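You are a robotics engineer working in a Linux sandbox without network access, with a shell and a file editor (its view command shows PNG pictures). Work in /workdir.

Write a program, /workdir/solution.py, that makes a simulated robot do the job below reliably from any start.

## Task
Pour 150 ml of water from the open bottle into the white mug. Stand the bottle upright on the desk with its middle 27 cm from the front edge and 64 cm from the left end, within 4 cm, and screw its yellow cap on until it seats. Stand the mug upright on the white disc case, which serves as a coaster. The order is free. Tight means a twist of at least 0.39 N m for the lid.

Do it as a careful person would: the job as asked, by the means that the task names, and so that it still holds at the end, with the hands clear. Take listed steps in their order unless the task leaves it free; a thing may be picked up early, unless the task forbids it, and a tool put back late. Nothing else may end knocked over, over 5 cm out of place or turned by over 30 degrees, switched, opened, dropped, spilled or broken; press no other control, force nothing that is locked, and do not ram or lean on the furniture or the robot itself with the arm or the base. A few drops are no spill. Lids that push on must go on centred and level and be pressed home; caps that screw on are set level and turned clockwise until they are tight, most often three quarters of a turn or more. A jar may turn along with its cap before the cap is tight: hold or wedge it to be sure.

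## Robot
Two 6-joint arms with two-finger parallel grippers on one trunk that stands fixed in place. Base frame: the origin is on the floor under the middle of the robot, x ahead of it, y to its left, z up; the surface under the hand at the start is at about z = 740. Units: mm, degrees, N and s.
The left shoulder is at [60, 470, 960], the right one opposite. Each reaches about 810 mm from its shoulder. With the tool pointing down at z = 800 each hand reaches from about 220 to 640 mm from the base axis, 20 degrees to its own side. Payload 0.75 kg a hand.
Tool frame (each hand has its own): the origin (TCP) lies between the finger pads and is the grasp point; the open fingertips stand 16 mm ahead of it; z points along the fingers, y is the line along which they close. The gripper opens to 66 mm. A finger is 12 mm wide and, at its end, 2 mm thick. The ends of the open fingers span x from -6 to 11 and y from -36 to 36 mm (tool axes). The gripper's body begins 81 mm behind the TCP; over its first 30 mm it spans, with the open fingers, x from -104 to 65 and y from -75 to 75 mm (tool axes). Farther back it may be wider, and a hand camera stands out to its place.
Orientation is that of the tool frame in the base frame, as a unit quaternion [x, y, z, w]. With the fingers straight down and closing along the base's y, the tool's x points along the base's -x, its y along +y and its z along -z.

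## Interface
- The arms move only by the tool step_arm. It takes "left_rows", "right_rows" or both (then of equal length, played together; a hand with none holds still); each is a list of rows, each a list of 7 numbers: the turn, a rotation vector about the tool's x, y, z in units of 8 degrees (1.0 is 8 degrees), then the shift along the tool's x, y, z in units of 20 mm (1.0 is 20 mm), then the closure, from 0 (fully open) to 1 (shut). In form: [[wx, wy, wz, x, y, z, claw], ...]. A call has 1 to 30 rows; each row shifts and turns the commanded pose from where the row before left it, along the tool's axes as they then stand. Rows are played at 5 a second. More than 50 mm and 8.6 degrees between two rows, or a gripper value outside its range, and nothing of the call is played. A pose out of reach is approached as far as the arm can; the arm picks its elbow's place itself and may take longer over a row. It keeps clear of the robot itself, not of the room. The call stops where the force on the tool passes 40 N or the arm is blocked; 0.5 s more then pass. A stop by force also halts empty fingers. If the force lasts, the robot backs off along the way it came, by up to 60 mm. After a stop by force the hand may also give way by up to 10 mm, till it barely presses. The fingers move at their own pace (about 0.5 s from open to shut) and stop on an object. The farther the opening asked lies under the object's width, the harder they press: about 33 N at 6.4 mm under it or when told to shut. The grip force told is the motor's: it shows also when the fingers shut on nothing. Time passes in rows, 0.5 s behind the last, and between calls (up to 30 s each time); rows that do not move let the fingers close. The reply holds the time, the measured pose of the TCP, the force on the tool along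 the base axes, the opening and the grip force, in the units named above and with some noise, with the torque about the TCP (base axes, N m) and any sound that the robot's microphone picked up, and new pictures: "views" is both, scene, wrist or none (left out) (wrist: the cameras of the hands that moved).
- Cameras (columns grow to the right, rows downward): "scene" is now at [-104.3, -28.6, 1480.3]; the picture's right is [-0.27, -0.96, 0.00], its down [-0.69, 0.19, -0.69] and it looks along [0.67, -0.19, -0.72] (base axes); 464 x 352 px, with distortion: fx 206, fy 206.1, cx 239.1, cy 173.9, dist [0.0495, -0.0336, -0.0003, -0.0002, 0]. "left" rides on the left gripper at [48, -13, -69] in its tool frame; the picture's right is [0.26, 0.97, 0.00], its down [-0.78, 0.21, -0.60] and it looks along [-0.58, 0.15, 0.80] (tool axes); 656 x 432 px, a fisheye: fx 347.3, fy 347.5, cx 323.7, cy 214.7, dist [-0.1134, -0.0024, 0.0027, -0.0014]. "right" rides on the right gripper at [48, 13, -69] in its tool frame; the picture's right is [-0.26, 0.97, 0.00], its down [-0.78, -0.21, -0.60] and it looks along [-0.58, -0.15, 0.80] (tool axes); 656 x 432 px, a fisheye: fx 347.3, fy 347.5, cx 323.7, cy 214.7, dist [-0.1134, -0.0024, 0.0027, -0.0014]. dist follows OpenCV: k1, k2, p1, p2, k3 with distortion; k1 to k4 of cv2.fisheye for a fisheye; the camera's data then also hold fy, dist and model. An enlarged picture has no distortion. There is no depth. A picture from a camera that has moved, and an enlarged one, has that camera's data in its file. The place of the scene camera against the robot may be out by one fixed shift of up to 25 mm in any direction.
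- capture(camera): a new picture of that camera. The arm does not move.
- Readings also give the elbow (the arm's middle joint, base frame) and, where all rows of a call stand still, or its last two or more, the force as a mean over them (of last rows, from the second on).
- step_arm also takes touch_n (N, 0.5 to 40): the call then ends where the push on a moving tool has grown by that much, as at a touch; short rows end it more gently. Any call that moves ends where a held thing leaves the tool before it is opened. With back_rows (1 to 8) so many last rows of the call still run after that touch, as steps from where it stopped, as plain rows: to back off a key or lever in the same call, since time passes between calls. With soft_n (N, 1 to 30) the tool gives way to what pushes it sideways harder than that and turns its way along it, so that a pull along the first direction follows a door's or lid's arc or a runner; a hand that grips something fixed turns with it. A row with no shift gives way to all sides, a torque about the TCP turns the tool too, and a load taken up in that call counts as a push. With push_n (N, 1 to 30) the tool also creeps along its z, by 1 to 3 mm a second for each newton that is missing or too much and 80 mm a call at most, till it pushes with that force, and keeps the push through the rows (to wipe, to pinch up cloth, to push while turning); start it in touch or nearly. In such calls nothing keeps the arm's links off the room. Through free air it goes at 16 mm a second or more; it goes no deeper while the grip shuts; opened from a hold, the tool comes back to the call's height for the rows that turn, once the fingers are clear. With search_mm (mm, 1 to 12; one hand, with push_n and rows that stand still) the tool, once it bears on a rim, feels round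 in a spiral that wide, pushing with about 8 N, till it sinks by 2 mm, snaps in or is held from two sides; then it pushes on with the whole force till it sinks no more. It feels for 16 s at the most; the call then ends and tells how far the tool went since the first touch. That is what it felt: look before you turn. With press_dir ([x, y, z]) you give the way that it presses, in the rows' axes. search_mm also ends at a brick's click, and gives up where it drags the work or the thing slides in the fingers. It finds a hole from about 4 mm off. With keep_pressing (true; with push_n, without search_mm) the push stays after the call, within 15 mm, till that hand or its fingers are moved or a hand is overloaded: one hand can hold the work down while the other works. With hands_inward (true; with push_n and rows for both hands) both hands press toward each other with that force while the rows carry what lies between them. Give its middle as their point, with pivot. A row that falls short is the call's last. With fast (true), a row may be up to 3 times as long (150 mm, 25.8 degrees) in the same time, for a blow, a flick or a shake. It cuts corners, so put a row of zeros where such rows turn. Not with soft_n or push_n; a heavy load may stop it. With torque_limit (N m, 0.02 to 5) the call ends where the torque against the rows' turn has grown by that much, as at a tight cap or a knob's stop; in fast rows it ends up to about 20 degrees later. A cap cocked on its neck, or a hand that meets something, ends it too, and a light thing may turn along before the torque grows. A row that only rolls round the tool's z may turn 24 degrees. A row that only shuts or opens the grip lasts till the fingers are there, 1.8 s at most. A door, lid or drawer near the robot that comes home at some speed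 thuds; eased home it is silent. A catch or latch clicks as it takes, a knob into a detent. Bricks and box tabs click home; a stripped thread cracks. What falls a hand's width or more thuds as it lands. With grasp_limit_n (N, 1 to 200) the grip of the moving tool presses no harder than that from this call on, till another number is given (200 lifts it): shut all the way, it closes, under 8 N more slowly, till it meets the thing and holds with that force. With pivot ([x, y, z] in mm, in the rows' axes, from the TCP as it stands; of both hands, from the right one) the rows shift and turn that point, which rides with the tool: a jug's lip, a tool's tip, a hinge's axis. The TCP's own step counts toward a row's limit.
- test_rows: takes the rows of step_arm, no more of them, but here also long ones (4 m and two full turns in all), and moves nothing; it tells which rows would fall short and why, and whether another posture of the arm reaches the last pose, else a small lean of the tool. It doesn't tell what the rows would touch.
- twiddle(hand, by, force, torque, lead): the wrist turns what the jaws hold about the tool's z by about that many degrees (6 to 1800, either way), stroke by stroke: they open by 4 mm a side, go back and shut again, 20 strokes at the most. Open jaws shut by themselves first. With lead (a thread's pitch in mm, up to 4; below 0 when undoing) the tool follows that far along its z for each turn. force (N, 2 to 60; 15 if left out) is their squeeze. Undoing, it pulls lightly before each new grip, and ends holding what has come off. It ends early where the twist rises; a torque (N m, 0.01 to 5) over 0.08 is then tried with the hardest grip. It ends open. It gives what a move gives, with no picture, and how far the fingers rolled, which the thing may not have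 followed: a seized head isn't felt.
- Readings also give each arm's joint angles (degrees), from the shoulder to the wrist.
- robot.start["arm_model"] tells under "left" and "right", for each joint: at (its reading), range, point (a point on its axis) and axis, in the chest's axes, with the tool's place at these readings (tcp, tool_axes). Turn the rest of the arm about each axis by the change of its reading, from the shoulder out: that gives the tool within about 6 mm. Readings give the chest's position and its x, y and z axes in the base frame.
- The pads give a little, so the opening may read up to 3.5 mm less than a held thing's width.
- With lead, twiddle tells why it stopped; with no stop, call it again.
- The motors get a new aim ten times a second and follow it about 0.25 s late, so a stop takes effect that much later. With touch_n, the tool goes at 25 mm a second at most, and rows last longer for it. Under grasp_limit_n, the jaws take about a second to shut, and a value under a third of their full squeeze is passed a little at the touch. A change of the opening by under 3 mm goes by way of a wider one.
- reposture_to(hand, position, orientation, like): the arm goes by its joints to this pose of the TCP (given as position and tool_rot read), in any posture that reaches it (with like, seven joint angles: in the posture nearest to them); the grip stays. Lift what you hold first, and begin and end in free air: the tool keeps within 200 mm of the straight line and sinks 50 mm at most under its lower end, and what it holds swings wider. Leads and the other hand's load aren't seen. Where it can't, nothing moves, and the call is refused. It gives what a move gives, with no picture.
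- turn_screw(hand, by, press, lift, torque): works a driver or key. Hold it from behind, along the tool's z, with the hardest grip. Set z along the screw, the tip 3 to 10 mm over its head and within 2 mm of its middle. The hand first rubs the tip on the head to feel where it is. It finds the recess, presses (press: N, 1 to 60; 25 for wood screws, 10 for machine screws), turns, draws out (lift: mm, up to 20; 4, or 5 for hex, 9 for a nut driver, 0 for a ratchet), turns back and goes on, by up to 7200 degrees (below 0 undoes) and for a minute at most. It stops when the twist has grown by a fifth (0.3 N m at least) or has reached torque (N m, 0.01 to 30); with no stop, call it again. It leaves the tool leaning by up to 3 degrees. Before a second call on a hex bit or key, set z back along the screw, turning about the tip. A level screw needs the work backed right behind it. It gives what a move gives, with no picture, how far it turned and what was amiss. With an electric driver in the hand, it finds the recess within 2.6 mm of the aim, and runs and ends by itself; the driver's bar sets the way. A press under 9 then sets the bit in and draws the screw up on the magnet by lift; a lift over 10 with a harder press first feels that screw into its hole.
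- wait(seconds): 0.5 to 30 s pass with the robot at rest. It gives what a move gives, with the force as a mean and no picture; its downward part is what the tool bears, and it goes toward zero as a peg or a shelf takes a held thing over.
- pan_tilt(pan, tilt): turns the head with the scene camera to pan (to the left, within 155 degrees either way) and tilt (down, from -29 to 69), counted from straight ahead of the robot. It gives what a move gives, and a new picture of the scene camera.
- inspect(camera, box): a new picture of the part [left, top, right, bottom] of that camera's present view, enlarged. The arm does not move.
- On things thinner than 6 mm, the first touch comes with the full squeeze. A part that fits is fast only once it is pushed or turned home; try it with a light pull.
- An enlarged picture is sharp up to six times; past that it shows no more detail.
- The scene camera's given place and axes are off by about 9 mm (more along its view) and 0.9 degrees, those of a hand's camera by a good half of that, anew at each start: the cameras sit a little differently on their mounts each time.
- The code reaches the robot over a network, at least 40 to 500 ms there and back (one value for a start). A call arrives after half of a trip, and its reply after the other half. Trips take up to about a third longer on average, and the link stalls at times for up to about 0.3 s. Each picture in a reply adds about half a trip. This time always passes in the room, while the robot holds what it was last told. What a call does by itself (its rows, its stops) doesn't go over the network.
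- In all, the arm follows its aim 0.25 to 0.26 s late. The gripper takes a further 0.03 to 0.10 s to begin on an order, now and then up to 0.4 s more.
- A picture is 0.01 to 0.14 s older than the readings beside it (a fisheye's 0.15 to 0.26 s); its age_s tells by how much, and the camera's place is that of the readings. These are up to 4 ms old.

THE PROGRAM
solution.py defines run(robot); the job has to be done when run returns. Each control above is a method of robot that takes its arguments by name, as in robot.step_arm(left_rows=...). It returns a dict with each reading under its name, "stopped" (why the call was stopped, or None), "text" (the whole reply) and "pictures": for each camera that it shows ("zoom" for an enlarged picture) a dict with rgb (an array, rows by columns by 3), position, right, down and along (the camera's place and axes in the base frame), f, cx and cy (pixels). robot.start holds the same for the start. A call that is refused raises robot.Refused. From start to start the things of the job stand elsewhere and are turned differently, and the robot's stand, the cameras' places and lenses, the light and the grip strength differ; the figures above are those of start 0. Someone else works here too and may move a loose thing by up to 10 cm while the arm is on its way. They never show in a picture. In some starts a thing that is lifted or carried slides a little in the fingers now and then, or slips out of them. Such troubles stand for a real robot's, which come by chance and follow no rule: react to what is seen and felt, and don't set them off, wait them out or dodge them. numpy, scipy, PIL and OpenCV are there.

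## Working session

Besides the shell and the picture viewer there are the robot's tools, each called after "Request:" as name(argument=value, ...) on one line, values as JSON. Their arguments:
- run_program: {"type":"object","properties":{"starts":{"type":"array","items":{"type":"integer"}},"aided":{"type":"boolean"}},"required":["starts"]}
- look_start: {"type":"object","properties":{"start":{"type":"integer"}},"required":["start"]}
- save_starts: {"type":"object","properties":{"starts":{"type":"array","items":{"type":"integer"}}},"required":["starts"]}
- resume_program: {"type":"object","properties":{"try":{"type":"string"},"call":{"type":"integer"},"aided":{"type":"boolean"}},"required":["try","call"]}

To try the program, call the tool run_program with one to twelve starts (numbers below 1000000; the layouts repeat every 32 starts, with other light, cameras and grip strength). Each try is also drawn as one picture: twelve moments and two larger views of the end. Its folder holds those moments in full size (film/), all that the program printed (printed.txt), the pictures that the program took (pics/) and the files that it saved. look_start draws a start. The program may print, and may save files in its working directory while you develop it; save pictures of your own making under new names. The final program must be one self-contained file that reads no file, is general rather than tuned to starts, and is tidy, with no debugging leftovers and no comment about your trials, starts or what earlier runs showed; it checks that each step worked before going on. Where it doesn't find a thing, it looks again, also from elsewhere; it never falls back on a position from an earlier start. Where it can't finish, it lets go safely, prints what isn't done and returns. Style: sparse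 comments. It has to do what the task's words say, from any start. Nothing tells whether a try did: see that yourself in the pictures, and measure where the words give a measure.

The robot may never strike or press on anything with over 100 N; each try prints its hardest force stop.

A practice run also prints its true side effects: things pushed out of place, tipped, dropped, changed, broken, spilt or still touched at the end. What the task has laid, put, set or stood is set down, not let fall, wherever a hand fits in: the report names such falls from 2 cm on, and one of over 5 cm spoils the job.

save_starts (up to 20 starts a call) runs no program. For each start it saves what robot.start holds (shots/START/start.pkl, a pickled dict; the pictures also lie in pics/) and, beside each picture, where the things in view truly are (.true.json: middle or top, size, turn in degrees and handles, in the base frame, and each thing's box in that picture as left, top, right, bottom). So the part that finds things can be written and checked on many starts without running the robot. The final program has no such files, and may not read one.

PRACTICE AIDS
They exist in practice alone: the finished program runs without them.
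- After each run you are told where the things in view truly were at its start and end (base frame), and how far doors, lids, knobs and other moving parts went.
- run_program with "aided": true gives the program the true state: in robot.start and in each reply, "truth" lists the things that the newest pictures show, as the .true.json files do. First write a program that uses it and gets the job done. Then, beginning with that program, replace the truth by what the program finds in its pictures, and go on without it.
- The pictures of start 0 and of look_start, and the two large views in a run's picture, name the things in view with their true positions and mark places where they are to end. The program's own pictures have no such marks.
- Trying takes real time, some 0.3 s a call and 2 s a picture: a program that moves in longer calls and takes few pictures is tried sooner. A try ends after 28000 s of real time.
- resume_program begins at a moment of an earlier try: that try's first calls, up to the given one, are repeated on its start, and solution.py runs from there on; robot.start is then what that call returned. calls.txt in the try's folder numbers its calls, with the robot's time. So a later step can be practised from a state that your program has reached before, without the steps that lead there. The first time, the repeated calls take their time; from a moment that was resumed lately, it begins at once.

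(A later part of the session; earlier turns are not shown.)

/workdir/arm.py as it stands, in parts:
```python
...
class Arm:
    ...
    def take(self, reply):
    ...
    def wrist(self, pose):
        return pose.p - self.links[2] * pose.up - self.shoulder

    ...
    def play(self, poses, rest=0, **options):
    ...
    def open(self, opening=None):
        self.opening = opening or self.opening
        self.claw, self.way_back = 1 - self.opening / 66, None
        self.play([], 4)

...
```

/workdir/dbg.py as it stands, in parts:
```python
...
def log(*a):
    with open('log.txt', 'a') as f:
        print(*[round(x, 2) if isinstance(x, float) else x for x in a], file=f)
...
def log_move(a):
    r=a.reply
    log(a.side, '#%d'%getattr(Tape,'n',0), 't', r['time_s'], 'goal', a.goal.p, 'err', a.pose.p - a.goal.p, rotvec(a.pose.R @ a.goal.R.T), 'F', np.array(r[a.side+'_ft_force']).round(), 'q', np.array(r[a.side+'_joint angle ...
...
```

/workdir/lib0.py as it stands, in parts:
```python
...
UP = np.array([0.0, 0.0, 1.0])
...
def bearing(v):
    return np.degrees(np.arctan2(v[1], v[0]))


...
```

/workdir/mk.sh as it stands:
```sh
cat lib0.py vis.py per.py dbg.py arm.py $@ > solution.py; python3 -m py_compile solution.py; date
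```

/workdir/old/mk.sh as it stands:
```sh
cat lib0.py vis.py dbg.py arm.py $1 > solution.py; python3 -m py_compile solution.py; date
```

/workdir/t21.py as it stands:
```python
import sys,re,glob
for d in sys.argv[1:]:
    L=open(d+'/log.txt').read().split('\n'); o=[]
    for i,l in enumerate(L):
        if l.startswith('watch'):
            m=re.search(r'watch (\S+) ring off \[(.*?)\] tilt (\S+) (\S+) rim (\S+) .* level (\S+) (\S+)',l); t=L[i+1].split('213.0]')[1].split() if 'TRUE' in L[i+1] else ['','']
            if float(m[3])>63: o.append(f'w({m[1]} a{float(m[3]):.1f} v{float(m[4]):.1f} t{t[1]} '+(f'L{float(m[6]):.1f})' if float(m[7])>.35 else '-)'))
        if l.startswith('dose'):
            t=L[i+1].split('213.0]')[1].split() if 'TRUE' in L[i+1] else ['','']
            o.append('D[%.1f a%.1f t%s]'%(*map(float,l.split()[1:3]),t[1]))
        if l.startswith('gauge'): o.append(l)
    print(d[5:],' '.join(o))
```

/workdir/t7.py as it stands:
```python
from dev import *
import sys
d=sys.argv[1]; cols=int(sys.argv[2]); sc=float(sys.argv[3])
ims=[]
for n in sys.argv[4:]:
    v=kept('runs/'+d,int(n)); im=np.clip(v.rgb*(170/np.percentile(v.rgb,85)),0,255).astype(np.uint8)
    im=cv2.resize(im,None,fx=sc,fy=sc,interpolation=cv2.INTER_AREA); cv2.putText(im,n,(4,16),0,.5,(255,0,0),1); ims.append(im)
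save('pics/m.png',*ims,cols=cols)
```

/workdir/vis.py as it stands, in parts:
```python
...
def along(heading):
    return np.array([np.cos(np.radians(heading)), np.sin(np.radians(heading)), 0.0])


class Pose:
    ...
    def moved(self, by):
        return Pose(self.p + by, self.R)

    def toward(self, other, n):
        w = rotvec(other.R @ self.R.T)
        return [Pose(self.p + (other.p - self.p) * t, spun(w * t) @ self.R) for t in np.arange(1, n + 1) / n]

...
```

Request:
run_program(starts=[4,8,10,24,27,5,9,22,25,28,29,31], aided=true)

```text
start 4: the program ran to its end; ended at 548 s after 346 calls; force stops 0; side effects: none; picture: runs/023_start4/film.png
truly, at the start (base frame, mm): water bottle middle [391.0, -63.0, 846.0], turned 32.0 degrees; mug middle [376.0, 63.0, 787.0], turned -109.0 degrees; left desk end top [465.0, -105.0, 740.0], turned -90.0 degrees; sealed white disc case middle [540.0, 0.0, 745.0], turned -90.0 degrees; lid middle [310.0, -200.0, 746.0], turned -90.0 degrees; sponge middle [588.0, -210.0, 756.0]; keyboard middle [465.0, -450.0, 753.0], turned -88.0 degrees
truly, at the end (base frame, mm): water bottle middle [391.0, -128.0, 846.0], turned 4.0 degrees; mug middle [557.0, -14.0, 798.0], turned -56.0 degrees; left desk end top [465.0, -105.0, 740.0], turned -90.0 degrees; sealed white disc case middle [541.0, -2.0, 745.0], turned -90.0 degrees; microfibre cloth middle [601.0, 329.0, 743.0], its own corners [[424.0, 487.0, 743.0], [445.0, 164.0, 744.0], [767.0, 178.0, 743.0], [747.0, 500.0, 745.0]], 100% lying open; keyboard middle [465.0, -450.0, 753.0], turned -88.0 degrees; lid middle [391.0, -128.0, 950.0], turned 42.0 degrees
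truly, parts that move: monitor turns from 0 (shut) to -8 (open) degrees: 0 at the start, 0 to 0 on the way, 0 at the end; first amplifier level knob turns from 0 (shut) to 270 (open) degrees: 25 at the start, 25 to 25 on the way, 25 at the end
Done, with about 152 ml in the mug.

start 8: the program ran to its end; ended at 326 s after 214 calls; force stops 3, the hardest at 40 N; side effects: none; picture: runs/023_start8/film.png
truly, at the start (base frame, mm): water bottle middle [403.0, -174.0, 846.0], turned -180.0 degrees; mug middle [400.0, 60.0, 787.0], turned -108.0 degrees; left desk end top [465.0, -105.0, 740.0], turned -90.0 degrees; sealed white disc case middle [540.0, 0.0, 745.0], turned -90.0 degrees; lid middle [310.0, -200.0, 746.0], turned -90.0 degrees; sponge middle [588.0, -210.0, 756.0]; keyboard middle [465.0, -450.0, 753.0], turned -88.0 degrees; black headphones middle [684.0, -350.0, 783.0], turned -90.0 degrees
truly, at the end (base frame, mm): water bottle middle [396.0, -179.0, 846.0], turned -171.0 degrees; mug middle [559.0, -25.0, 798.0], turned -57.0 degrees; left desk end top [465.0, -105.0, 740.0], turned -90.0 degrees; sealed white disc case middle [541.0, -2.0, 745.0], turned -90.0 degrees; microfibre cloth middle [601.0, 329.0, 743.0], its own corners [[424.0, 487.0, 743.0], [445.0, 164.0, 744.0], [767.0, 178.0, 743.0], [747.0, 500.0, 745.0]], 100% lying open; keyboard middle [465.0, -450.0, 753.0], turned -88.0 degrees
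pour: the left arm stopped: stopped in row 5 (left hand): the force on the tool passed its limit at 40 N (the readings are from after the stop); the commanded pose is now the measured one
pour: the left arm stopped: stopped in row 4 (left hand): the force on the tool passed its limit at 40 N (the readings are from after the stop); the commanded pose is now the measured one
pour: the left arm stopped: stopped in row 5 (left hand): the force on the tool passed its limit at 40 N (the readings are from after the stop); the commanded pose is now the measured one
Not done: pouring the water; screwing the cap on; checking the mug; standing the bottle in its place

start 10: the program ran to its end; ended at 222 s after 166 calls; force stops 0; side effects: none; picture: runs/023_start10/film.png
truly, at the start (base frame, mm): water bottle middle [404.0, 18.0, 846.0], turned 87.0 degrees; mug middle [399.0, 146.0, 787.0], turned -82.0 degrees; left desk end top [465.0, -55.0, 740.0], turned -90.0 degrees; sealed white disc case middle [540.0, 50.0, 745.0], turned -90.0 degrees; lid middle [310.0, -150.0, 746.0], turned -90.0 degrees; sponge middle [588.0, -160.0, 756.0]; keyboard middle [465.0, -400.0, 753.0], turned -88.0 degrees
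truly, at the end (base frame, mm): water bottle middle [396.0, -67.0, 846.0], turned 66.0 degrees; mug middle [555.0, 39.0, 798.0], turned -71.0 degrees; sealed white disc case middle [542.0, 48.0, 745.0], turned -90.0 degrees; keyboard middle [465.0, -400.0, 753.0], turned -88.0 degrees; microfibre cloth middle [601.0, 379.0, 743.0], its own corners [[424.0, 537.0, 743.0], [445.0, 214.0, 744.0], [768.0, 228.0, 743.0], [747.0, 550.0, 745.0]], 100% lying open; black headphones middle [684.0, -300.0, 783.0], turned -90.0 degrees; sponge middle [588.0, -160.0, 756.0]; monitor middle [881.0, -534.0, 1087.0], turned to 0.0 degrees (shut 0.0, open -8.0); left earbud middle [701.0, -597.0, 753.0], turned -90.0 degrees; snack bar middle [715.0, -172.0, 750.0], turned -6.0 degrees; lid middle [310.0, -150.0, 746.0], turned -90.0 degrees; earbud cord middle [699.0, -647.0, 744.0]
truly, parts that move: monitor turns from 0 (shut) to -8 (open) degrees: 0 at the start, 0 to 0 on the way, 0 at the end
pour: the left hand's camera lost sight of the bottle
pour: the left hand's camera lost sight of the bottle
pour: the left hand's camera lost sight of the bottle
Not done: pouring the water; screwing the cap on; checking the mug; standing the bottle in its place

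start 24: the program ran to its end; ended at 752 s after 491 calls; force stops 2, the hardest at 40 N; side effects: none; picture: runs/023_start24/film.png
truly, at the start (base frame, mm): water bottle middle [415.0, -47.0, 846.0], turned 134.0 degrees; mug middle [425.0, 87.0, 787.0], turned -90.0 degrees; left desk end top [465.0, -105.0, 740.0], turned -90.0 degrees; sealed white disc case middle [540.0, 0.0, 745.0], turned -90.0 degrees; lid middle [310.0, -200.0, 746.0], turned -90.0 degrees; sponge middle [588.0, -210.0, 756.0]
truly, at the end (base frame, mm): water bottle middle [385.0, -128.0, 846.0], turned 144.0 degrees; mug middle [561.0, 1.0, 798.0], turned -51.0 degrees; left desk end top [465.0, -105.0, 740.0], turned -90.0 degrees; sealed white disc case middle [542.0, -2.0, 745.0], turned -90.0 degrees; microfibre cloth middle [599.0, 329.0, 743.0], its own corners [[424.0, 488.0, 743.0], [442.0, 165.0, 744.0], [760.0, 176.0, 743.0], [747.0, 499.0, 745.0]], 100% lying open; keyboard middle [465.0, -450.0, 753.0], turned -88.0 degrees; lid middle [385.0, -128.0, 950.0], turned 32.0 degrees
truly, parts that move: monitor turns from 0 (shut) to -8 (open) degrees: 0 at the start, 0 to 0 on the way, 0 at the end; first amplifier level knob turns from 0 (shut) to 270 (open) degrees: 25 at the start, 25 to 25 on the way, 25 at the end
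pour: the left arm stopped: stopped in row 4 (left hand): the force on the tool passed its limit at 40 N (the readings are from after the stop); the commanded pose is now the measured one
pour: the left arm stopped: stopped in row 4 (left hand): the force on the tool passed its limit at 40 N (the readings are from after the stop); the commanded pose is now the measured one
Done, with about 143 ml in the mug.

start 27: the program ran to its end; ended at 302 s after 205 calls; force stops 0; side effects: none; picture: runs/023_start27/film.png
truly, at the start (base frame, mm): water bottle middle [461.0, -87.0, 846.0], turned -56.0 degrees; mug middle [475.0, 37.0, 787.0], turned -90.0 degrees; left desk end top [515.0, -155.0, 740.0], turned -90.0 degrees; sealed white disc case middle [590.0, -50.0, 745.0], turned -90.0 degrees; lid middle [360.0, -250.0, 746.0], turned -90.0 degrees
truly, at the end (base frame, mm): water bottle middle [691.0, 43.0, 846.0], turned -47.0 degrees; mug middle [601.0, -69.0, 798.0], turned -76.0 degrees; left desk end top [515.0, -155.0, 740.0], turned -90.0 degrees; sealed white disc case middle [592.0, -48.0, 745.0], turned -90.0 degrees; microfibre cloth middle [651.0, 279.0, 743.0], its own corners [[474.0, 437.0, 743.0], [495.0, 114.0, 744.0], [817.0, 128.0, 743.0], [797.0, 450.0, 745.0]], 100% lying open; keyboard middle [515.0, -500.0, 753.0], turned -88.0 degrees; lid middle [360.0, -250.0, 746.0], turned -90.0 degrees
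seat_mug: the right hand's camera lost sight of the mug
pour: the bottle has slid in the fingers
pour: the right hand has no way to the bottle
pour: the right hand has no way to the bottle
Not done: pouring the water; screwing the cap on; checking the mug; standing the bottle in its place

start 5: the program ran to its end; ended at 483 s after 351 calls; force stops 0; side effects: none; picture: runs/023_start5/film.png
truly, at the start (base frame, mm): water bottle middle [408.0, -1.0, 846.0], turned 90.0 degrees; mug middle [375.0, 134.0, 787.0], turned -85.0 degrees; left desk end top [465.0, -55.0, 740.0], turned -90.0 degrees; sealed white disc case middle [540.0, 50.0, 745.0], turned -90.0 degrees; lid middle [310.0, -150.0, 746.0], turned -90.0 degrees; sponge middle [588.0, -160.0, 756.0]
truly, at the end (base frame, mm): water bottle middle [390.0, -87.0, 846.0], turned 120.0 degrees; mug middle [547.0, 26.0, 798.0], turned -55.0 degrees; left desk end top [465.0, -55.0, 740.0], turned -90.0 degrees; sealed white disc case middle [541.0, 48.0, 745.0], turned -90.0 degrees; microfibre cloth middle [601.0, 379.0, 743.0], its own corners [[424.0, 537.0, 743.0], [445.0, 214.0, 744.0], [768.0, 228.0, 743.0], [747.0, 550.0, 745.0]], 100% lying open; keyboard middle [465.0, -400.0, 753.0], turned -88.0 degrees; lid middle [390.0, -87.0, 950.0], turned 63.0 degrees
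truly, parts that move: monitor turns from 0 (shut) to -8 (open) degrees: 0 at the start, 0 to 0 on the way, 0 at the end; first amplifier level knob turns from 0 (shut) to 270 (open) degrees: 25 at the start, 25 to 25 on the way, 25 at the end; second amplifier level knob turns from 0 (shut) to 270 (open) degrees: 50 at the start, 50 to 50 on the way, 50 at the end
Done, with about 144 ml in the mug.

start 9: the program ran to its end; ended at 416 s after 255 calls; force stops 3, the hardest at 40 N; side effects: none; picture: runs/023_start9/film.png
truly, at the start (base frame, mm): water bottle middle [389.0, -94.0, 846.0], turned 139.0 degrees; mug middle [392.0, 33.0, 787.0], turned 180.0 degrees; left desk end top [465.0, -155.0, 740.0], turned -90.0 degrees; sealed white disc case middle [540.0, -50.0, 745.0], turned -90.0 degrees; lid middle [310.0, -250.0, 746.0], turned -90.0 degrees
truly, at the end (base frame, mm): water bottle middle [390.0, -165.0, 846.0], turned 118.0 degrees; mug middle [522.0, -45.0, 798.0], turned 171.0 degrees; left desk end top [465.0, -155.0, 740.0], turned -90.0 degrees; sealed white disc case middle [543.0, -48.0, 745.0], turned -90.0 degrees; microfibre cloth middle [601.0, 279.0, 743.0], its own corners [[424.0, 437.0, 743.0], [445.0, 114.0, 744.0], [767.0, 128.0, 743.0], [747.0, 450.0, 745.0]], 100% lying open; keyboard middle [465.0, -500.0, 753.0], turned -88.0 degrees; lid middle [310.0, -250.0, 746.0], turned -90.0 degrees; sponge middle [588.0, -260.0, 756.0]; black headphones middle [684.0, -400.0, 783.0], turned -90.0 degrees
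truly, parts that move: monitor turns from 0 (shut) to -8 (open) degrees: 0 at the start, 0 to 0 on the way, 0 at the end
pour: the left arm stopped: stopped in row 4 (left hand): the force on the tool passed its limit at 40 N (the readings are from after the stop); the commanded pose is now the measured one
pour: the left arm stopped: stopped in row 4 (left hand): the force on the tool passed its limit at 40 N (the readings are from after the stop); the commanded pose is now the measured one
pour: the left arm stopped: stopped in row 4 (left hand): the force on the tool passed its limit at 40 N (the readings are from after the stop); the commanded pose is now the measured one
Not done: pouring the water; screwing the cap on; checking the mug; standing the bottle in its place

start 22: the program ran to its end; ended at 367 s after 221 calls; force stops 3, the hardest at 40 N; side effects: none; picture: runs/023_start22/film.png
truly, at the start (base frame, mm): water bottle middle [447.0, -133.0, 846.0], turned 79.0 degrees; mug middle [403.0, 20.0, 787.0], turned 116.0 degrees; left desk end top [465.0, -105.0, 740.0], turned -90.0 degrees; sealed white disc case middle [540.0, 0.0, 745.0], turned -90.0 degrees; lid middle [310.0, -200.0, 746.0], turned -90.0 degrees
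truly, at the end (base frame, mm): water bottle middle [429.0, -126.0, 846.0], turned 82.0 degrees; mug middle [538.0, 11.0, 798.0], turned 115.0 degrees; left desk end top [465.0, -105.0, 740.0], turned -90.0 degrees; sealed white disc case middle [541.0, -1.0, 745.0], turned -90.0 degrees; microfibre cloth middle [601.0, 329.0, 743.0], its own corners [[424.0, 487.0, 743.0], [445.0, 164.0, 744.0], [767.0, 178.0, 743.0], [747.0, 500.0, 745.0]], 100% lying open; keyboard middle [465.0, -450.0, 753.0], turned -88.0 degrees; lid middle [310.0, -200.0, 746.0], turned -90.0 degrees
pour: the left arm stopped: stopped in row 5 (left hand): the force on the tool passed its limit at 40 N (the readings are from after the stop); the commanded pose is now the measured one
pour: the left arm stopped: stopped in row 4 (left hand): the force on the tool passed its limit at 40 N (the readings are from after the stop); the commanded pose is now the measured one
pour: the left arm stopped: stopped in row 3 (left hand): the force on the tool passed its limit at 40 N (the readings are from after the stop); the commanded pose is now the measured one
Not done: pouring the water; screwing the cap on; checking the mug; standing the bottle in its place

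start 25: the program ran to its end; ended at 555 s after 356 calls; force stops 0; side effects: none; picture: runs/023_start25/film.png
truly, at the start (base frame, mm): water bottle middle [458.0, -183.0, 846.0], turned 52.0 degrees; mug middle [394.0, 13.0, 787.0], turned -31.0 degrees; left desk end top [465.0, -155.0, 740.0], turned -90.0 degrees; sealed white disc case middle [540.0, -50.0, 745.0], turned -90.0 degrees; lid middle [310.0, -250.0, 746.0], turned -90.0 degrees; keyboard middle [465.0, -500.0, 753.0], turned -88.0 degrees; sponge middle [588.0, -260.0, 756.0]; black headphones middle [684.0, -400.0, 783.0], turned -90.0 degrees
truly, at the end (base frame, mm): water bottle middle [394.0, -175.0, 846.0], turned 46.0 degrees; mug middle [558.0, -59.0, 798.0], turned -21.0 degrees; left desk end top [465.0, -155.0, 740.0], turned -90.0 degrees; sealed white disc case middle [542.0, -48.0, 745.0], turned -90.0 degrees; microfibre cloth middle [601.0, 279.0, 743.0], its own corners [[424.0, 437.0, 743.0], [445.0, 114.0, 744.0], [767.0, 128.0, 743.0], [747.0, 450.0, 745.0]], 100% lying open; lid middle [394.0, -175.0, 950.0], turned 42.0 degrees; keyboard middle [465.0, -500.0, 753.0], turned -88.0 degrees; sponge middle [588.0, -260.0, 756.0]; black headphones middle [684.0, -400.0, 783.0], turned -90.0 degrees
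truly, parts that move: monitor turns from 0 (shut) to -8 (open) degrees: 0 at the start, 0 to 0 on the way, 0 at the end
Done, with about 142 ml in the mug.

start 28: the program ran to its end; ended at 685 s after 541 calls; force stops 0; side effects: none; picture: runs/023_start28/film.png
truly, at the start (base frame, mm): water bottle middle [427.0, -123.0, 846.0], turned -95.0 degrees; mug middle [376.0, 15.0, 787.0], turned -163.0 degrees; left desk end top [465.0, -155.0, 740.0], turned -90.0 degrees; sealed white disc case middle [540.0, -50.0, 745.0], turned -90.0 degrees; lid middle [310.0, -250.0, 746.0], turned -90.0 degrees; sponge middle [588.0, -260.0, 756.0]; keyboard middle [465.0, -500.0, 753.0], turned -88.0 degrees
truly, at the end (base frame, mm): water bottle middle [382.0, -172.0, 846.0], turned -91.0 degrees; mug middle [523.0, -55.0, 798.0], turned -112.0 degrees; left desk end top [465.0, -155.0, 740.0], turned -90.0 degrees; sealed white disc case middle [539.0, -50.0, 745.0], turned -90.0 degrees; lid middle [382.0, -172.0, 950.0], turned 110.0 degrees; microfibre cloth middle [601.0, 279.0, 743.0], its own corners [[424.0, 437.0, 743.0], [445.0, 114.0, 744.0], [767.0, 128.0, 743.0], [747.0, 450.0, 745.0]], 100% lying open; keyboard middle [465.0, -500.0, 753.0], turned -88.0 degrees; sponge middle [588.0, -260.0, 756.0]; black headphones middle [684.0, -400.0, 783.0], turned -90.0 degrees
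truly, parts that move: monitor turns from 0 (shut) to -8 (open) degrees: 0 at the start, 0 to 0 on the way, 0 at the end
seat_mug: the left hand's camera lost sight of the mug
Done, with about 158 ml in the mug.

start 29: the program ran to its end; ended at 278 s after 206 calls; force stops 3, the hardest at 40 N; side effects: none; picture: runs/023_start29/film.png
truly, at the start (base frame, mm): water bottle middle [497.0, -93.0, 846.0], turned 21.0 degrees; mug middle [391.0, 80.0, 787.0], turned -66.0 degrees; left desk end top [465.0, -55.0, 740.0], turned -90.0 degrees; sealed white disc case middle [540.0, 50.0, 745.0], turned -90.0 degrees; lid middle [310.0, -150.0, 746.0], turned -90.0 degrees; keyboard middle [465.0, -400.0, 753.0], turned -88.0 degrees; sponge middle [588.0, -160.0, 756.0]
truly, at the end (base frame, mm): water bottle middle [502.0, -90.0, 846.0], turned 20.0 degrees; mug middle [551.0, 38.0, 798.0], turned -60.0 degrees; left desk end top [465.0, -55.0, 740.0], turned -90.0 degrees; sealed white disc case middle [540.0, 50.0, 745.0], turned -90.0 degrees; microfibre cloth middle [601.0, 379.0, 743.0], its own corners [[424.0, 537.0, 743.0], [445.0, 214.0, 744.0], [767.0, 228.0, 743.0], [747.0, 550.0, 745.0]], 100% lying open; keyboard middle [465.0, -400.0, 753.0], turned -88.0 degrees
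pour: the left arm stopped: stopped in row 3 (left hand): the force on the tool passed its limit at 40 N (the readings are from after the stop); the commanded pose is now the measured one
pour: the left arm stopped: stopped in row 3 (left hand): the force on the tool passed its limit at 40 N (the readings are from after the stop); the commanded pose is now the measured one
pour: the left arm stopped: stopped in row 3 (left hand): the force on the tool passed its limit at 40 N (the readings are from after the stop); the commanded pose is now the measured one
Not done: pouring the water; screwing the cap on; checking the mug; standing the bottle in its place

start 31: the program ran to its end; ended at 437 s after 325 calls; force stops 4, the hardest at 40 N; side effects: none; picture: runs/023_start31/film.png
truly, at the start (base frame, mm): water bottle middle [404.0, -95.0, 846.0], turned 90.0 degrees; mug middle [363.0, 9.0, 787.0], turned -154.0 degrees; left desk end top [465.0, -155.0, 740.0], turned -90.0 degrees; sealed white disc case middle [540.0, -50.0, 745.0], turned -90.0 degrees; lid middle [310.0, -250.0, 746.0], turned -90.0 degrees
truly, at the end (base frame, mm): water bottle middle [383.0, -173.0, 846.0], turned 70.0 degrees; mug middle [542.0, -77.0, 798.0], turned -82.0 degrees; left desk end top [465.0, -155.0, 740.0], turned -90.0 degrees; sealed white disc case middle [528.0, -52.0, 745.0], turned -89.0 degrees; keyboard middle [465.0, -500.0, 753.0], turned -88.0 degrees; sponge middle [588.0, -260.0, 756.0]; black headphones middle [684.0, -400.0, 783.0], turned -90.0 degrees; microfibre cloth middle [601.0, 279.0, 743.0], its own corners [[424.0, 437.0, 743.0], [445.0, 114.0, 744.0], [767.0, 128.0, 743.0], [747.0, 450.0, 745.0]],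 100% lying open; snack bar middle [715.0, -272.0, 750.0], turned -6.0 degrees; lid middle [310.0, -250.0, 746.0], turned -90.0 degrees; grey headphones middle [699.0, -141.0, 783.0], turned -102.0 degrees; monitor middle [881.0, -634.0, 1087.0], turned to 0.0 degrees (shut 0.0, open -8.0); passive speaker middle [855.0, -280.0, 804.0], turned -90.0 degrees
truly, parts that move: monitor turns from 0 (shut) to -8 (open) degrees: 0 at the start, 0 to 0 on the way, 0 at the end
seat_mug: the left hand's camera lost sight of the mug
seat_mug: the mug isn't on the middle of the case
pour: the left arm stopped: stopped in row 3 (left hand): the force on the tool passed its limit at 40 N (the readings are from after the stop); the commanded pose is now the measured one
pour: the left arm stopped: stopped in row 2 (left hand): the force on the tool passed its limit at 40 N (the readings are from after the stop); the commanded pose is now the measured one
pour: the left arm stopped: stopped in row 3 (left hand): the force on the tool passed its limit at 40 N (the readings are from after the stop); the commanded pose is now the measured one
Not done: pouring the water; screwing the cap on; checking the mug; standing the bottle in its place
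```

```bash
cd /workdir; for s in 8 9 22 29 31 24; do echo == $s; python3 lg.py 023_start$s '===== pour>>MISSED' 9 a 8 | cut -c1-125; done
```

```text
== 8
L105 [412 -170 880] err [0.1 0.7 -25] [1.1 0.6 0.4] F [16 -24 -16] q [57 61 64 -35 -29 33] w 58.8 
L106 [412 -170 880] err [-0.9 0.3 -23.9] [0.8 0.6 0.1] F [12 -19 -18] q [57 61 64 -35 -30 33] w 58.8 
L107 [412 -170 880] err [-2.5 0.2 -24.2] [1 1 -0.2] F [10 -19 -21] q [57 60 64 -36 -30 34] w 58.8 
L108 [412 -170 880] err [-2.1 -0 -23] [1 0.8 -0.2] F [8 -14 -20] q [57 60 64 -36 -30 34] w 58.8 
 see bottle [415 -183 757] [-1 5.5] 0.45 in tool [-100 -4.9 -23.1] v45
slid 2.74 58.8
L110 [636 111 879] err [-227 -282 -24] [1 0.5 -40.6] F [-12 20 4] q [57 59 63 -42 -25 43] w 58.8 | stopped in row 5 (left han
MISSED the left arm stopped: stopped in row 5 (left hand): the force on the tool passed its limit at 40 N 
 TRUE bottle [404, -175, 848] -174 3 [739, 957]
== 9
L152 [379 -174 871] err [1.2 1.9 -22.9] [1 0.7 0.3] F [7 -13 -13] q [60 58 69 -26 -29 20] w 58 
L153 [379 -174 871] err [0.2 1.7 -22.6] [1.1 0.6 0.1] F [6 -13 -16] q [60 58 69 -27 -29 21] w 58 
L154 [379 -174 871] err [-0.3 0.9 -21] [0.9 0.6 0.2] F [10 -16 -19] q [60 58 69 -26 -30 20] w 58 
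L155 [379 -174 871] err [-1.1 0.5 -20.1] [0.9 0.4 -0] F [10 -17 -22] q [60 58 69 -27 -30 20] w 58 
 see bottle [383 -178 749] [-2.1 2.7] 0.55 in tool [-100 -0.1 -24.2] v66
slid 3.31 58
L157 [624 63.2 872] err [-247 -234 -22.7] [0.5 0.7 -37.1] F [-9 19 4] q [60 57 70 -30 -26 24] w 58 | stopped in row 4 (left h
MISSED the left arm stopped: stopped in row 4 (left hand): the force on the tool passed its limit at 40 N 
 TRUE bottle [385, -163, 847] 118 0 [740, 953]
== 22
L111 [461 -116 873] err [-2.5 0.5 -24.7] [1.1 1 -0.2] F [-0 -1 -13] q [54 55 73 -12 -24 15] w 59.7 
L112 [461 -116 873] err [-0.1 0.7 -20.5] [0.7 0.5 -0] F [1 -1 -15] q [54 55 73 -11 -25 14] w 59.7 
L113 [461 -116 873] err [0.8 -0.5 -17.5] [0.6 0.3 -0] F [3 -5 -19] q [54 55 73 -12 -24 14] w 59.7 
L114 [461 -116 873] err [0.5 -0.9 -16.7] [0.5 0.4 0] F [11 -19 -23] q [54 55 73 -12 -24 15] w 59.7 
 see bottle [460 -128 755] [1.8 4.4] 0.54 in tool [-99.8 -1.8 -24.3] v55
slid 8.17 59.7
L116 [631 132 871] err [-175 -248 -24.6] [1 0.5 -27.9] F [-13 20 3] q [55 53 72 -12 -16 16] w 59.4 | stopped in row 5 (left h
MISSED the left arm stopped: stopped in row 5 (left hand): the force on the tool passed its limit at 40 N 
 TRUE bottle [444, -129, 847] 80 1 [740, 954]
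== 29
L100 [497 -102 864] err [-0.5 1.6 -25.7] [1.4 0.9 -0.3] F [5 -9 -16] q [60 62 62 57 -34 -49] w 58.8 
L101 [497 -102 864] err [0.7 1.3 -22.5] [1 0.8 0.2] F [3 -4 -16] q [60 62 62 58 -34 -49] w 58.8 
L102 [497 -102 864] err [1.1 1 -20.8] [0.9 0.3 0.2] F [4 -4 -17] q [60 62 62 58 -35 -49] w 58.8 
L103 [497 -102 864] err [1.3 1.3 -20] [0.8 0.4 0.3] F [10 -16 -22] q [60 62 62 58 -35 -49] w 58.8 
 see bottle [501 -95.5 742] [-0.9 -2.6] 0.56 in tool [-101 0.5 -19.8] v45
slid 3.34 58.8
L105 [606 180 863] err [-109 -278 -22.4] [0.4 0.1 -6.6] F [-12 20 3] q [60 61 63 57 -35 -47] w 58.8 | stopped in row 3 (left 
MISSED the left arm stopped: stopped in row 3 (left hand): the force on the tool passed its limit at 40 N 
 TRUE bottle [497, -89, 849] 22 0 [743, 956]
== 31
L215 [389 -172 862] err [-0.9 0.8 -23.5] [1.4 0.6 0.1] F [11 -21 -14] q [63 58 69 3 -24 1] w 58.4 
L216 [389 -172 862] err [-1 0.6 -21.7] [1 0.3 0.1] F [11 -21 -16] q [63 58 69 3 -24 1] w 58.4 
L217 [389 -172 862] err [-2.4 -0.3 -20.9] [0.7 0.5 -0.6] F [13 -27 -21] q [63 58 69 2 -25 2] w 58.4 
L218 [389 -172 862] err [-1 0.6 -20.4] [0.8 0.3 -0.3] F [12 -22 -24] q [63 58 69 2 -25 2] w 58.4 
 see bottle [385 -176 738] [2.6 1.9] 0.52 in tool [-99 -0.2 -20.5] v87
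slid 2.61 58.4
L220 [609 56.1 864] err [-223 -224 -24.9] [0.4 -0.1 -25.6] F [-11 19 4] q [64 57 70 5 -22 0] w 58.4 | stopped in row 3 (left 
MISSED the left arm stopped: stopped in row 3 (left hand): the force on the tool passed its limit at 40 N 
 TRUE bottle [394, -164, 847] 74 1 [740, 954]
== 24
L144 [363 -153 881] err [-0.9 0.8 -25.2] [1.2 0.5 -0.4] F [10 -24 -18] q [66 53 80 9 -35 -11] w 58.8 
L145 [363 -153 881] err [0.5 1.4 -22.6] [0.9 0.5 0.1] F [9 -20 -19] q [66 53 80 9 -35 -12] w 58.8 
L146 [363 -153 881] err [0.2 1.3 -21.9] [0.9 0.5 0.1] F [8 -19 -23] q [66 53 80 9 -35 -12] w 58.8 
L147 [363 -153 881] err [0.2 1.2 -21.5] [0.9 0.5 0.1] F [10 -20 -25] q [66 53 80 9 -35 -12] w 58.8 
 see bottle [372 -157 759] [-4.9 3.1] 0.51 in tool [-100 4.3 -23.3] v60
slid 3.82 58.8
L149 [599 126 880] err [-234 -275 -24.6] [0.7 0.6 -31.9] F [-10 20 6] q [66 52 80 11 -31 -15] w 58.8 | stopped in row 4 (left
MISSED the left arm stopped: stopped in row 4 (left hand): the force on the tool passed its limit at 40 N 
 TRUE bottle [391, -133, 847] 134 1 [739, 955]
```

```bash
cd /workdir && cat > t32.py <<'E'
import sys,re,glob,numpy as np
np.set_printoptions(precision=0,suppress=True,linewidth=200)
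num=lambda s: np.array([float(x) for x in re.findall(r'-?\d+\.?\d*',s)])
R=[]
for d in sys.argv[1:]:
    for l in open(d+'/log.txt'):
        if not l.startswith(('left #','right #')): continue
        q=num(l.split(' q ')[1].split(']')[0]); F=num(l.split(' F ')[1].split(']')[0]); w=float(l.split(' w ')[1].split()[0]); err=num(l.split('err')[1].split(']')[0])
        s=1 if l[0]=='l' else -1; h=np.radians(-s*q[0]); rad=np.array([np.cos(h),np.sin(h),0]); tan=np.array([-np.sin(h),np.cos(h),0])
        R.append((50<w<64,q[2],np.linalg.norm(F),F@rad,F@tan,F[2],'force on the tool' in l,abs(q[4])))
        if 'force on the tool' in l and '023' not in d: print(d,l[:6],q,w,F)
R=np.array(R,float)
for load in (0,1):
    for a in range(30,140,10):
        m=(R[:,0]==load)&(R[:,1]>=a)&(R[:,1]<a+10)
        if m.sum()>3: print(load,a,m.sum(),'norm',np.percentile(R[m,2],[50,90,100]),'rad',np.percentile(R[m,3],[0,100]),'tan',np.percentile(R[m,4],[0,100]),'z',np.percentile(R[m,5],[0,100]),'stops',R[m,6].sum())
E
python3 t32.py runs/02[123]_*; python3 lg.py 023_start27 '===== pour>>bias left' 70 a | cut -c1-150
```

```text
runs/021_start27 right  [ 44.  60.  35. -18.  43.  24.] 43.7 [ 5.  4. -2.]
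runs/021_start27 right  [ 45.  61.  41. -20.  38.  29.] 5.2 [-25. -26.  -1.]
runs/022_start10 right  [ 56.  59.  68.   6. -31.  56.] 59.0 [ -8. -14.   2.]
runs/022_start10 right  [ 55.  59.  72.   1. -37.  70.] 59.0 [-1. -2. -1.]
runs/022_start10 right  [ 55.  58.  72.   1. -36.  69.] 59.0 [-1. -2. -0.]
runs/022_start10 right  [ 55.  58.  72.   1. -36.  70.] 59.0 [-1. -1. -2.]
runs/022_start10 right  [ 55.  58.  74.   1. -34.  70.] 65.8 [1. 0. 0.]
runs/022_start10 right  [ 55.  50.  77.   2. -26.  58.] 65.8 [-0.  1. -3.]
runs/022_start13 right  [ 55.  55.  78.   9. -34.  50.] 59.1 [-0.  1. -1.]
runs/022_start13 right  [ 58.  53.  80.  19. -29. -17.] 59.1 [-11. -19.   4.]
runs/022_start13 right  [ 55.  55.  77.   5. -36.  60.] 59.2 [-1. -3. -1.]
0 30 30 norm [17. 30. 38.] rad [-30.  37.] tan [-1.  2.] z [-10.   9.] stops 1.0
0 40 183 norm [15. 31. 38.] rad [-36.  37.] tan [-2.  2.] z [-16.  11.] stops 1.0
0 50 373 norm [15. 29. 34.] rad [-34.  33.] tan [-2.  3.] z [-13.  16.] stops 0.0
0 60 838 norm [14. 24. 33.] rad [-30.  28.] tan [-3.  4.] z [-12.  28.] stops 0.0
0 70 360 norm [12. 21. 32.] rad [-23.  28.] tan [-3.  3.] z [-16.  31.] stops 2.0
0 80 492 norm [16. 19. 30.] rad [-22.  21.] tan [-4.  3.] z [-14.  27.] stops 0.0
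0 90 275 norm [13. 17. 20.] rad [-17.  19.] tan [-3.  2.] z [-14.   9.] stops 0.0
0 100 418 norm [11. 15. 20.] rad [-18.  18.] tan [-3.  3.] z [-14.  17.] stops 0.0
0 110 704 norm [10. 15. 36.] rad [-28.  16.] tan [-7.  3.] z [-14.  22.] stops 0.0
0 120 379 norm [12. 14. 19.] rad [-17.  14.] tan [-5.  3.] z [-13.  17.] stops 0.0
0 130 458 norm [12. 16. 19.] rad [-14.  16.] tan [-3.  3.] z [-14.  10.] stops 0.0
1 50 23 norm [21. 28. 29.] rad [-29.  22.] tan [-2.  2.] z [-12.  10.] stops 0.0
1 60 193 norm [20. 28. 37.] rad [-27.  30.] tan [-2.  3.] z [-27.  13.] stops 11.0
1 70 375 norm [15. 26. 37.] rad [-24.  28.] tan [-3.  3.] z [-32.  12.] stops 11.0
1 80 243 norm [13. 23. 37.] rad [-24.  26.] tan [-4.  3.] z [-27.  11.] stops 3.0
1 90 117 norm [13. 22. 30.] rad [-19.  23.] tan [-2.  2.] z [-19.  11.] stops 0.0
1 100 119 norm [17. 23. 25.] rad [-16.  18.] tan [-2.  3.] z [-18.  10.] stops 0.0
1 110 312 norm [17. 22. 24.] rad [-15.  17.] tan [-9.  3.] z [-20.  11.] stops 0.0
1 120 168 norm [11. 20. 22.] rad [-13.  13.] tan [-3.  2.] z [-19.  14.] stops 0.0
1 130 129 norm [ 9. 20. 22.] rad [-12.  12.] tan [-3.  2.] z [-19.  15.] stops 0.0
bias left [18.8 1.3 7.5]
 TRUE bottle [437, -174, 847] -81 0 [740, 953]
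L180 [444 -171 872] err [-0.7 1.3 -25.2] [1.4 0.7 0.1] F [12 -18 -12] q [55 64 56 -42 -24 38] w 58.2 
L181 [444 -171 872] err [-1.7 1.3 -24.9] [1.4 1 -0.2] F [7 -14 -12] q [55 64 56 -43 -24 39] w 58.2 
L182 [444 -171 872] err [-1 1.3 -24.2] [1.4 0.7 -0.1] F [3 -4 -10] q [55 64 56 -42 -24 38] w 58.2 
L183 [444 -171 872] err [-0.3 1.1 -21.8] [0.9 0.8 0.3] F [0 0 -10] q [55 64 56 -41 -24 38] w 58.2 
L184 [444 -171 872] err [-0.1 -0.6 -17.7] [0.5 0.5 -0.1] F [-2 2 -12] q [55 64 56 -42 -24 39] w 58.2 
L185 [444 -171 872] err [1.2 -2.9 4.1] [-0.8 -0.6 -0.1] F [1 -2 -3] q [55 62 56 -42 -24 38] w 58.1 
 see bottle [442 -172 770] [3.5 -4] 0.25 in tool [-99.3 1.8 -1.3] v87
slid 6.81 58.1
L187 [681 71.9 877] err [-173 16.6 26.8] [-2.3 -0.9 -17.7] F [-9 6 -5] q [34 38 109 -22 -57 14] w 57.6 
L188 [681 71.9 877] err [1.5 -4.5 27.9] [-2.9 -0.4 -0.2] F [-16 12 2] q [32 58 63 -6 -30 9] w 57.7 
 see bottle [690 52 791] [-1.6 7.2] 0.23 in tool [-91.1 2.9 -8.5] v88
slid 14.33 57.7
MISSED the bottle has slid in the fingers
 TRUE bottle [678, 56, 874] -41 10 [763, 985]
 TRUE mug [601, -69, 798] -76 0 [750, 845] 
L191 [681 71.9 877] err [1.6 -5.8 2.1] [-3.3 -1.3 -0.3] F [-16 11 8] q [32 62 62 -5 -33 8] w 57.7 
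L192 [683 66.1 879] err [-0.6 -0.8 -0.3] [-0.1 -0.2 0.1] F [-13 9 7] q [32 62 61 -5 -33 8] w 65.9 
L193 [683 66.1 959] err [-1 -0.4 -27.3] [0.7 1.1 0.1] F [18 -11 -10] q [32 55 64 -6 -27 9] w 65.9 
L194 [683 66.1 1055] err [0.4 1.2 -32.9] [0.8 2.1 0.6] F [-2 3 -8] q [32 46 62 -9 -16 9] w 65.9 
L195 [515 406 1060] err [3.3 -2.8 -14.4] [0.3 1.9 -0.3] F [13 -4 -4] q [8 -2 136 -0 -42 0] w 65.9 
===== pour
 spot bottle [679 40.2 736] 0.64 v90
 spot mug [581 -54.9 750] 0.9 v91
 spot cap [356 -257 724] 0.82 v92
place [354 -88 738] [-70 90 0]
MISSED the right hand has no way to the bottle
 TRUE bottle [691, 43, 846] -47 0 [740, 953]
 TRUE mug [601, -69, 798] -76 0 [750, 845] 
 TRUE lid [360, -250, 746] -90 0 [740, 753]
===== pour
 spot bottle [679 40.2 736] 0.64 v94
 spot mug [581 -54.8 751] 0.9 v95
 spot cap [356 -257 724] 0.84 v96
place [354 -88 738] [-70 90 0]
MISSED the right hand has no way to the bottle
 TRUE bottle [691, 43, 846] -47 0 [740, 953]
 TRUE mug [601, -69, 798] -76 0 [750, 845] 
 TRUE lid [360, -250, 746] -90 0 [740, 753]
```

```bash
cd /workdir && sed -n '108,112p' runs/023_start8/calls.txt | cut -c1-160; cat > e.py <<'E'


def run(robot):
    import pickle
    st = pickle.load(open('/workdir/shots/8/start.pkl', 'rb'))
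    class R:
        start = {**st, **{k: v for k, v in robot.start.items() if k != 'pictures'}}
        def __getattr__(s, n): return getattr(robot, n)
    arm = Arm(R(), 'left'); arm.claw = 1.0
    home = arm.pose; out = along(bearing(arm.wrist(home)))
    def step(name, d, speed, **o):
        n = int(np.ceil(np.linalg.norm(d) / speed))
        log('--', name)
        try: arm.play(arm.aim.toward(arm.aim.moved(d), n), 2, **o)
        except Missed as e: pass
        log('   at', round((arm.pose.p - home.p) @ out), round(arm.pose.p[2] - home.p[2]), 'aim', round((arm.aim.p - home.p) @ out), round(arm.aim.p[2] - home.p[2]))
    def back():
        arm.goal = home.moved(90 * UP + 15 * out)
        step('back', arm.goal.p - arm.aim.p + [0,0,0], 8)
    back()
    step('in slow', -80 * out, 3)
    back()
    step('in 12', -80 * out, 12)
    back()
    step('in soft', -80 * out, 8, soft_n=30)
    back()
    step('in down', -80 * out - 50 * UP, 8)
    back()
    step('in 35', -105 * out, 35)
    back()
    log('-- reposture')
    r = arm.take(robot.reposture_to(hand='left', position=(home.p + 60 * UP - 80 * out).tolist(), orientation=Rot.from_matrix(home.R).as_quat().tolist()))
    log_move(arm)
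E
sh mk.sh e.py
```

```text
108 158.0 s step_arm
109 158.2 s inspect
110 160.0 s step_arm
111 160.2 s capture
112 165.5 s step_arm
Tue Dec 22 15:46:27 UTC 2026
```

Request:
resume_program(try="023_start8", call=110)

```text
start 8: the program ran to its end; ended at 185 s after 12 calls; force stops 7, the hardest at 40 N; side effects: water bottle is still touched; picture: runs/024_start8/film.png
truly, at the start (base frame, mm): water bottle middle [403.0, -174.0, 846.0], turned -180.0 degrees; mug middle [400.0, 60.0, 787.0], turned -108.0 degrees; left desk end top [465.0, -105.0, 740.0], turned -90.0 degrees; sealed white disc case middle [540.0, 0.0, 745.0], turned -90.0 degrees; lid middle [310.0, -200.0, 746.0], turned -90.0 degrees; sponge middle [588.0, -210.0, 756.0]; keyboard middle [465.0, -450.0, 753.0], turned -88.0 degrees; black headphones middle [684.0, -350.0, 783.0], turned -90.0 degrees
truly, at the end (base frame, mm): water bottle middle [389.0, -181.0, 861.0], turned -177.0 degrees; mug middle [559.0, -25.0, 798.0], turned -57.0 degrees; left desk end top [465.0, -105.0, 740.0], turned -90.0 degrees; sealed white disc case middle [541.0, -2.0, 745.0], turned -90.0 degrees; lid middle [310.0, -200.0, 746.0], turned -90.0 degrees; sponge middle [588.0, -210.0, 756.0]; keyboard middle [465.0, -450.0, 753.0], turned -88.0 degrees; snack bar middle [715.0, -222.0, 750.0], turned -6.0 degrees; grey headphones middle [699.0, -91.0, 783.0], turned -102.0 degrees; black headphones middle [684.0, -350.0, 783.0], turned -90.0 degrees
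```

```bash
cd /workdir && sed 's/ t [0-9.]* goal.*err.*\] F/ F/; s/the force on the tool.*//' runs/024_start8/log.txt | cut -c1-140
```

```text
-- back
left #0 F [ 10. -17. -31.] q [ 57.  59.  57. -69. -18.  72.] w 58.8 stops so far: 1, the hardest at 40 N
   at 9 10 aim 15 90
-- in slow
left #0 F [-4.  6. -0.] q [ 57.  59.  57. -69. -18.  72.] w 58.8 stops so far: 2, the hardest at 40 N | stopped in row 2 (left hand): 
   at 8 8 aim 8 8
-- back
left #0 F [ 12. -18. -31.] q [  57.   59.   54. -103.  -17.  106.] w 58.8 stops so far: 2, the hardest at 40 N
   at 8 8 aim 15 90
-- in 12
left #0 F [-10.  12.   2.] q [  57.   59.   54. -102.  -17.  106.] w 58.8 stops so far: 3, the hardest at 40 N | stopped in row 1 (left hand
   at 5 2 aim 5 2
-- back
left #0 F [  6. -10. -20.] q [  57.   58.   46. -134.  -24.  139.] w 58.8 stops so far: 3, the hardest at 40 N
   at 13 36 aim 15 90
-- in soft
left #0 F [-16.  20.   1.] q [  57.   58.   47. -133.  -24.  138.] w 58.8 stops so far: 4, the hardest at 40 N | stopped in row 2 (left hand
   at 9 27 aim 9 27
-- back
left #0 F [-10.  11.  -9.] q [  57.   58.   39. -146.  -32.  152.] w 58.8 stops so far: 4, the hardest at 40 N
   at 13 68 aim 15 90
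-- in down
left #0 F [-16.  22.  -2.] q [  57.   58.   43. -143.  -30.  149.] w 58.8 stops so far: 5, the hardest at 40 N | stopped in row 3 (left hand
   at 7 44 aim 7 44
-- back
left #0 F [-21.  29.  -5.] q [  57.   60.   30. -151.  -40.  159.] w 58.8 stops so far: 5, the hardest at 40 N
   at 15 93 aim 15 90
-- in 35
left #0 F [-10.  14.   1.] q [  57.   57.   45. -146.  -34.  153.] w 57.8 stops so far: 6, the hardest at 40 N | stopped in row 2 (left hand
   at -6 35 aim -6 35
-- back
left #0 F [-15.  20.   3.] q [  57.   67.   16. -157.  -50.  165.] w 57.8 left hand out of reach, approached as far as the arm can: row 7 (r
   at 14 83 aim 14 83
-- reposture
left #0 F [-15.  21.  -3.] q [  57.   68.   28. -144.  -46.  147.] w 57.3 stops so far: 7, the hardest at 40 N | stopped (left hand): 
```

```bash
cd /workdir && python3 t21.py runs/023_start{4,5,24,25,28} | cut -c1-200; grep -B1 "^watch" runs/023_start4/log.txt | grep view | head -8 | tr '\n' ' '
```

```text
023_start4 w(0.3 a69.0 v68.6 t70 -) D[83.4 a82.3 t83] w(0.33 a69.6 v69.1 t71 L28.7) D[84.8 a83.8 t85] w(0.31 a69.9 v69.8 t71 L38.9) D[85.0 a84.2 t85] w(0.34 a69.9 v69.6 t71 L43.7) gauge 43.37 1.0
023_start5 w(0.32 a67.2 v67.8 t68 -) D[84.2 a81.7 t83] w(0.3 a68.1 v68.6 t69 L27.5) D[85.2 a82.9 t84] w(0.31 a68.4 v68.7 t70 L35.7) D[85.8 a83.7 t85] w(0.32 a68.2 v68.8 t69 L40.6) D[85.9 a83.6 t85] w(
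023_start24 w(0.29 a73.5 v71.4 t71 -) w(0.3 a73.2 v71.3 t71 -) D[80.7 a84.2 t81] w(0.28 a73.8 v72.2 t71 -) D[81.7 a85.2 t82] w(0.29 a74.0 v72.2 t71 L28.9) D[83.0 a86.7 t84] w(0.29 a74.0 v72.4 t71 L33.
023_start25 w(0.33 a68.7 v70.3 t69 -) D[81.7 a80.1 t81] w(0.37 a69.1 v69.9 t70 -) D[82.7 a81.4 t82] w(0.36 a69.2 v70.2 t70 -) D[83.7 a82.5 t83] w(0.33 a69.2 v70.5 t70 L29.9) D[84.9 a83.7 t84] w(0.36 a
023_start28 w(0.28 a64.2 v65.9 t68 -) D[86.1 a80.6 t85] w(0.28 a65.3 v67.0 t69 L34.7) D[86.8 a80.9 t85] w(0.27 a65.3 v67.4 t69 L40.6) D[86.8 a81.6 t86] w(0.3 a65.4 v67.0 t69 L44.7) gauge 44.64 0.98
  view 63 None   view 64 None   view 65 None   view 66 None   view 67 None 
```

View /workdir/runs/023_start4/film.png

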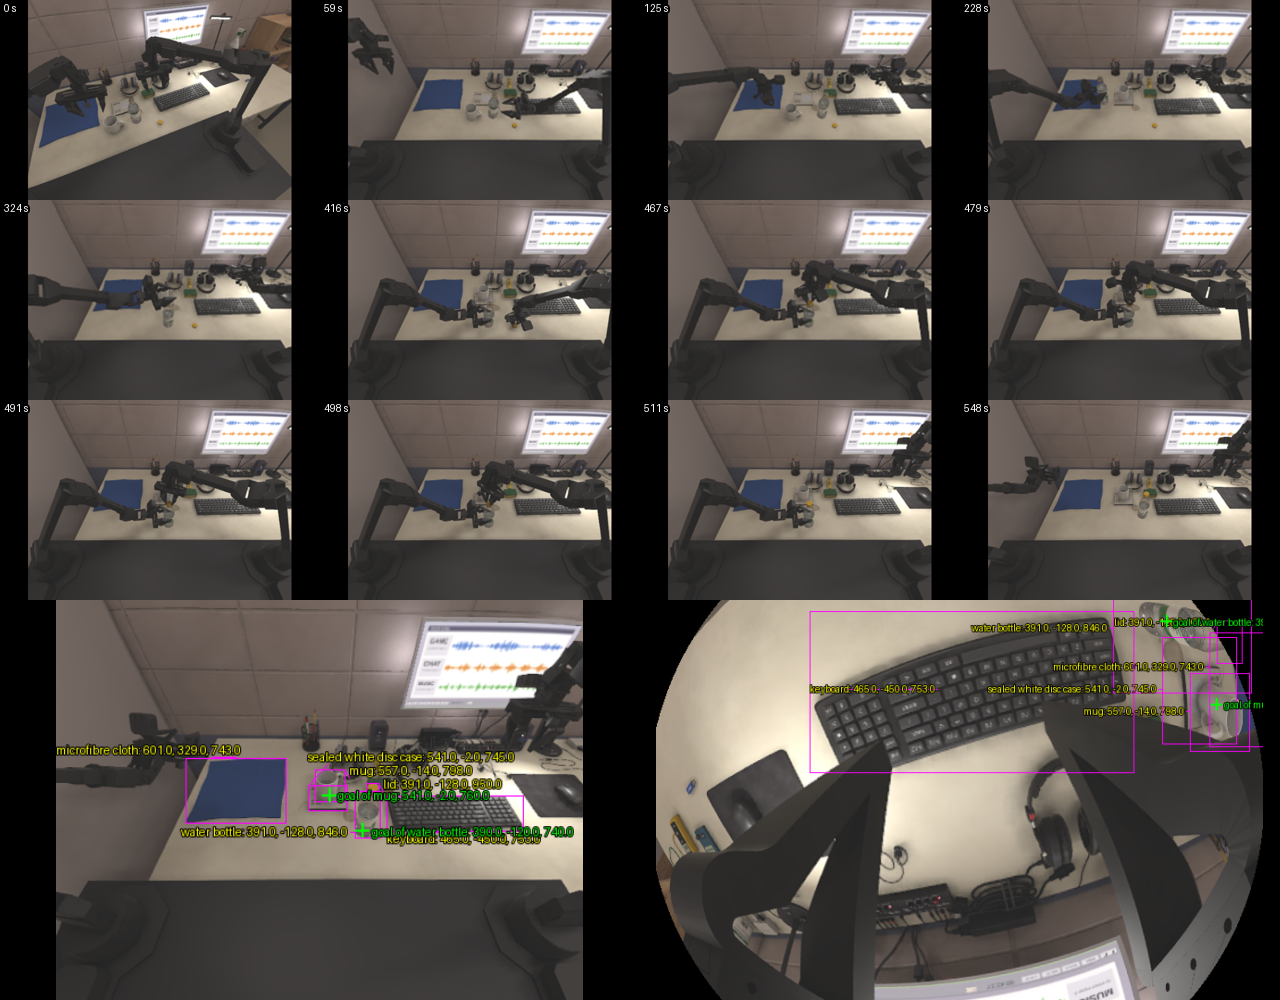

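```bash
cd /workdir && python3 t7.py 023_start4 2 1.2 65 3
```

```text
(no output)
```

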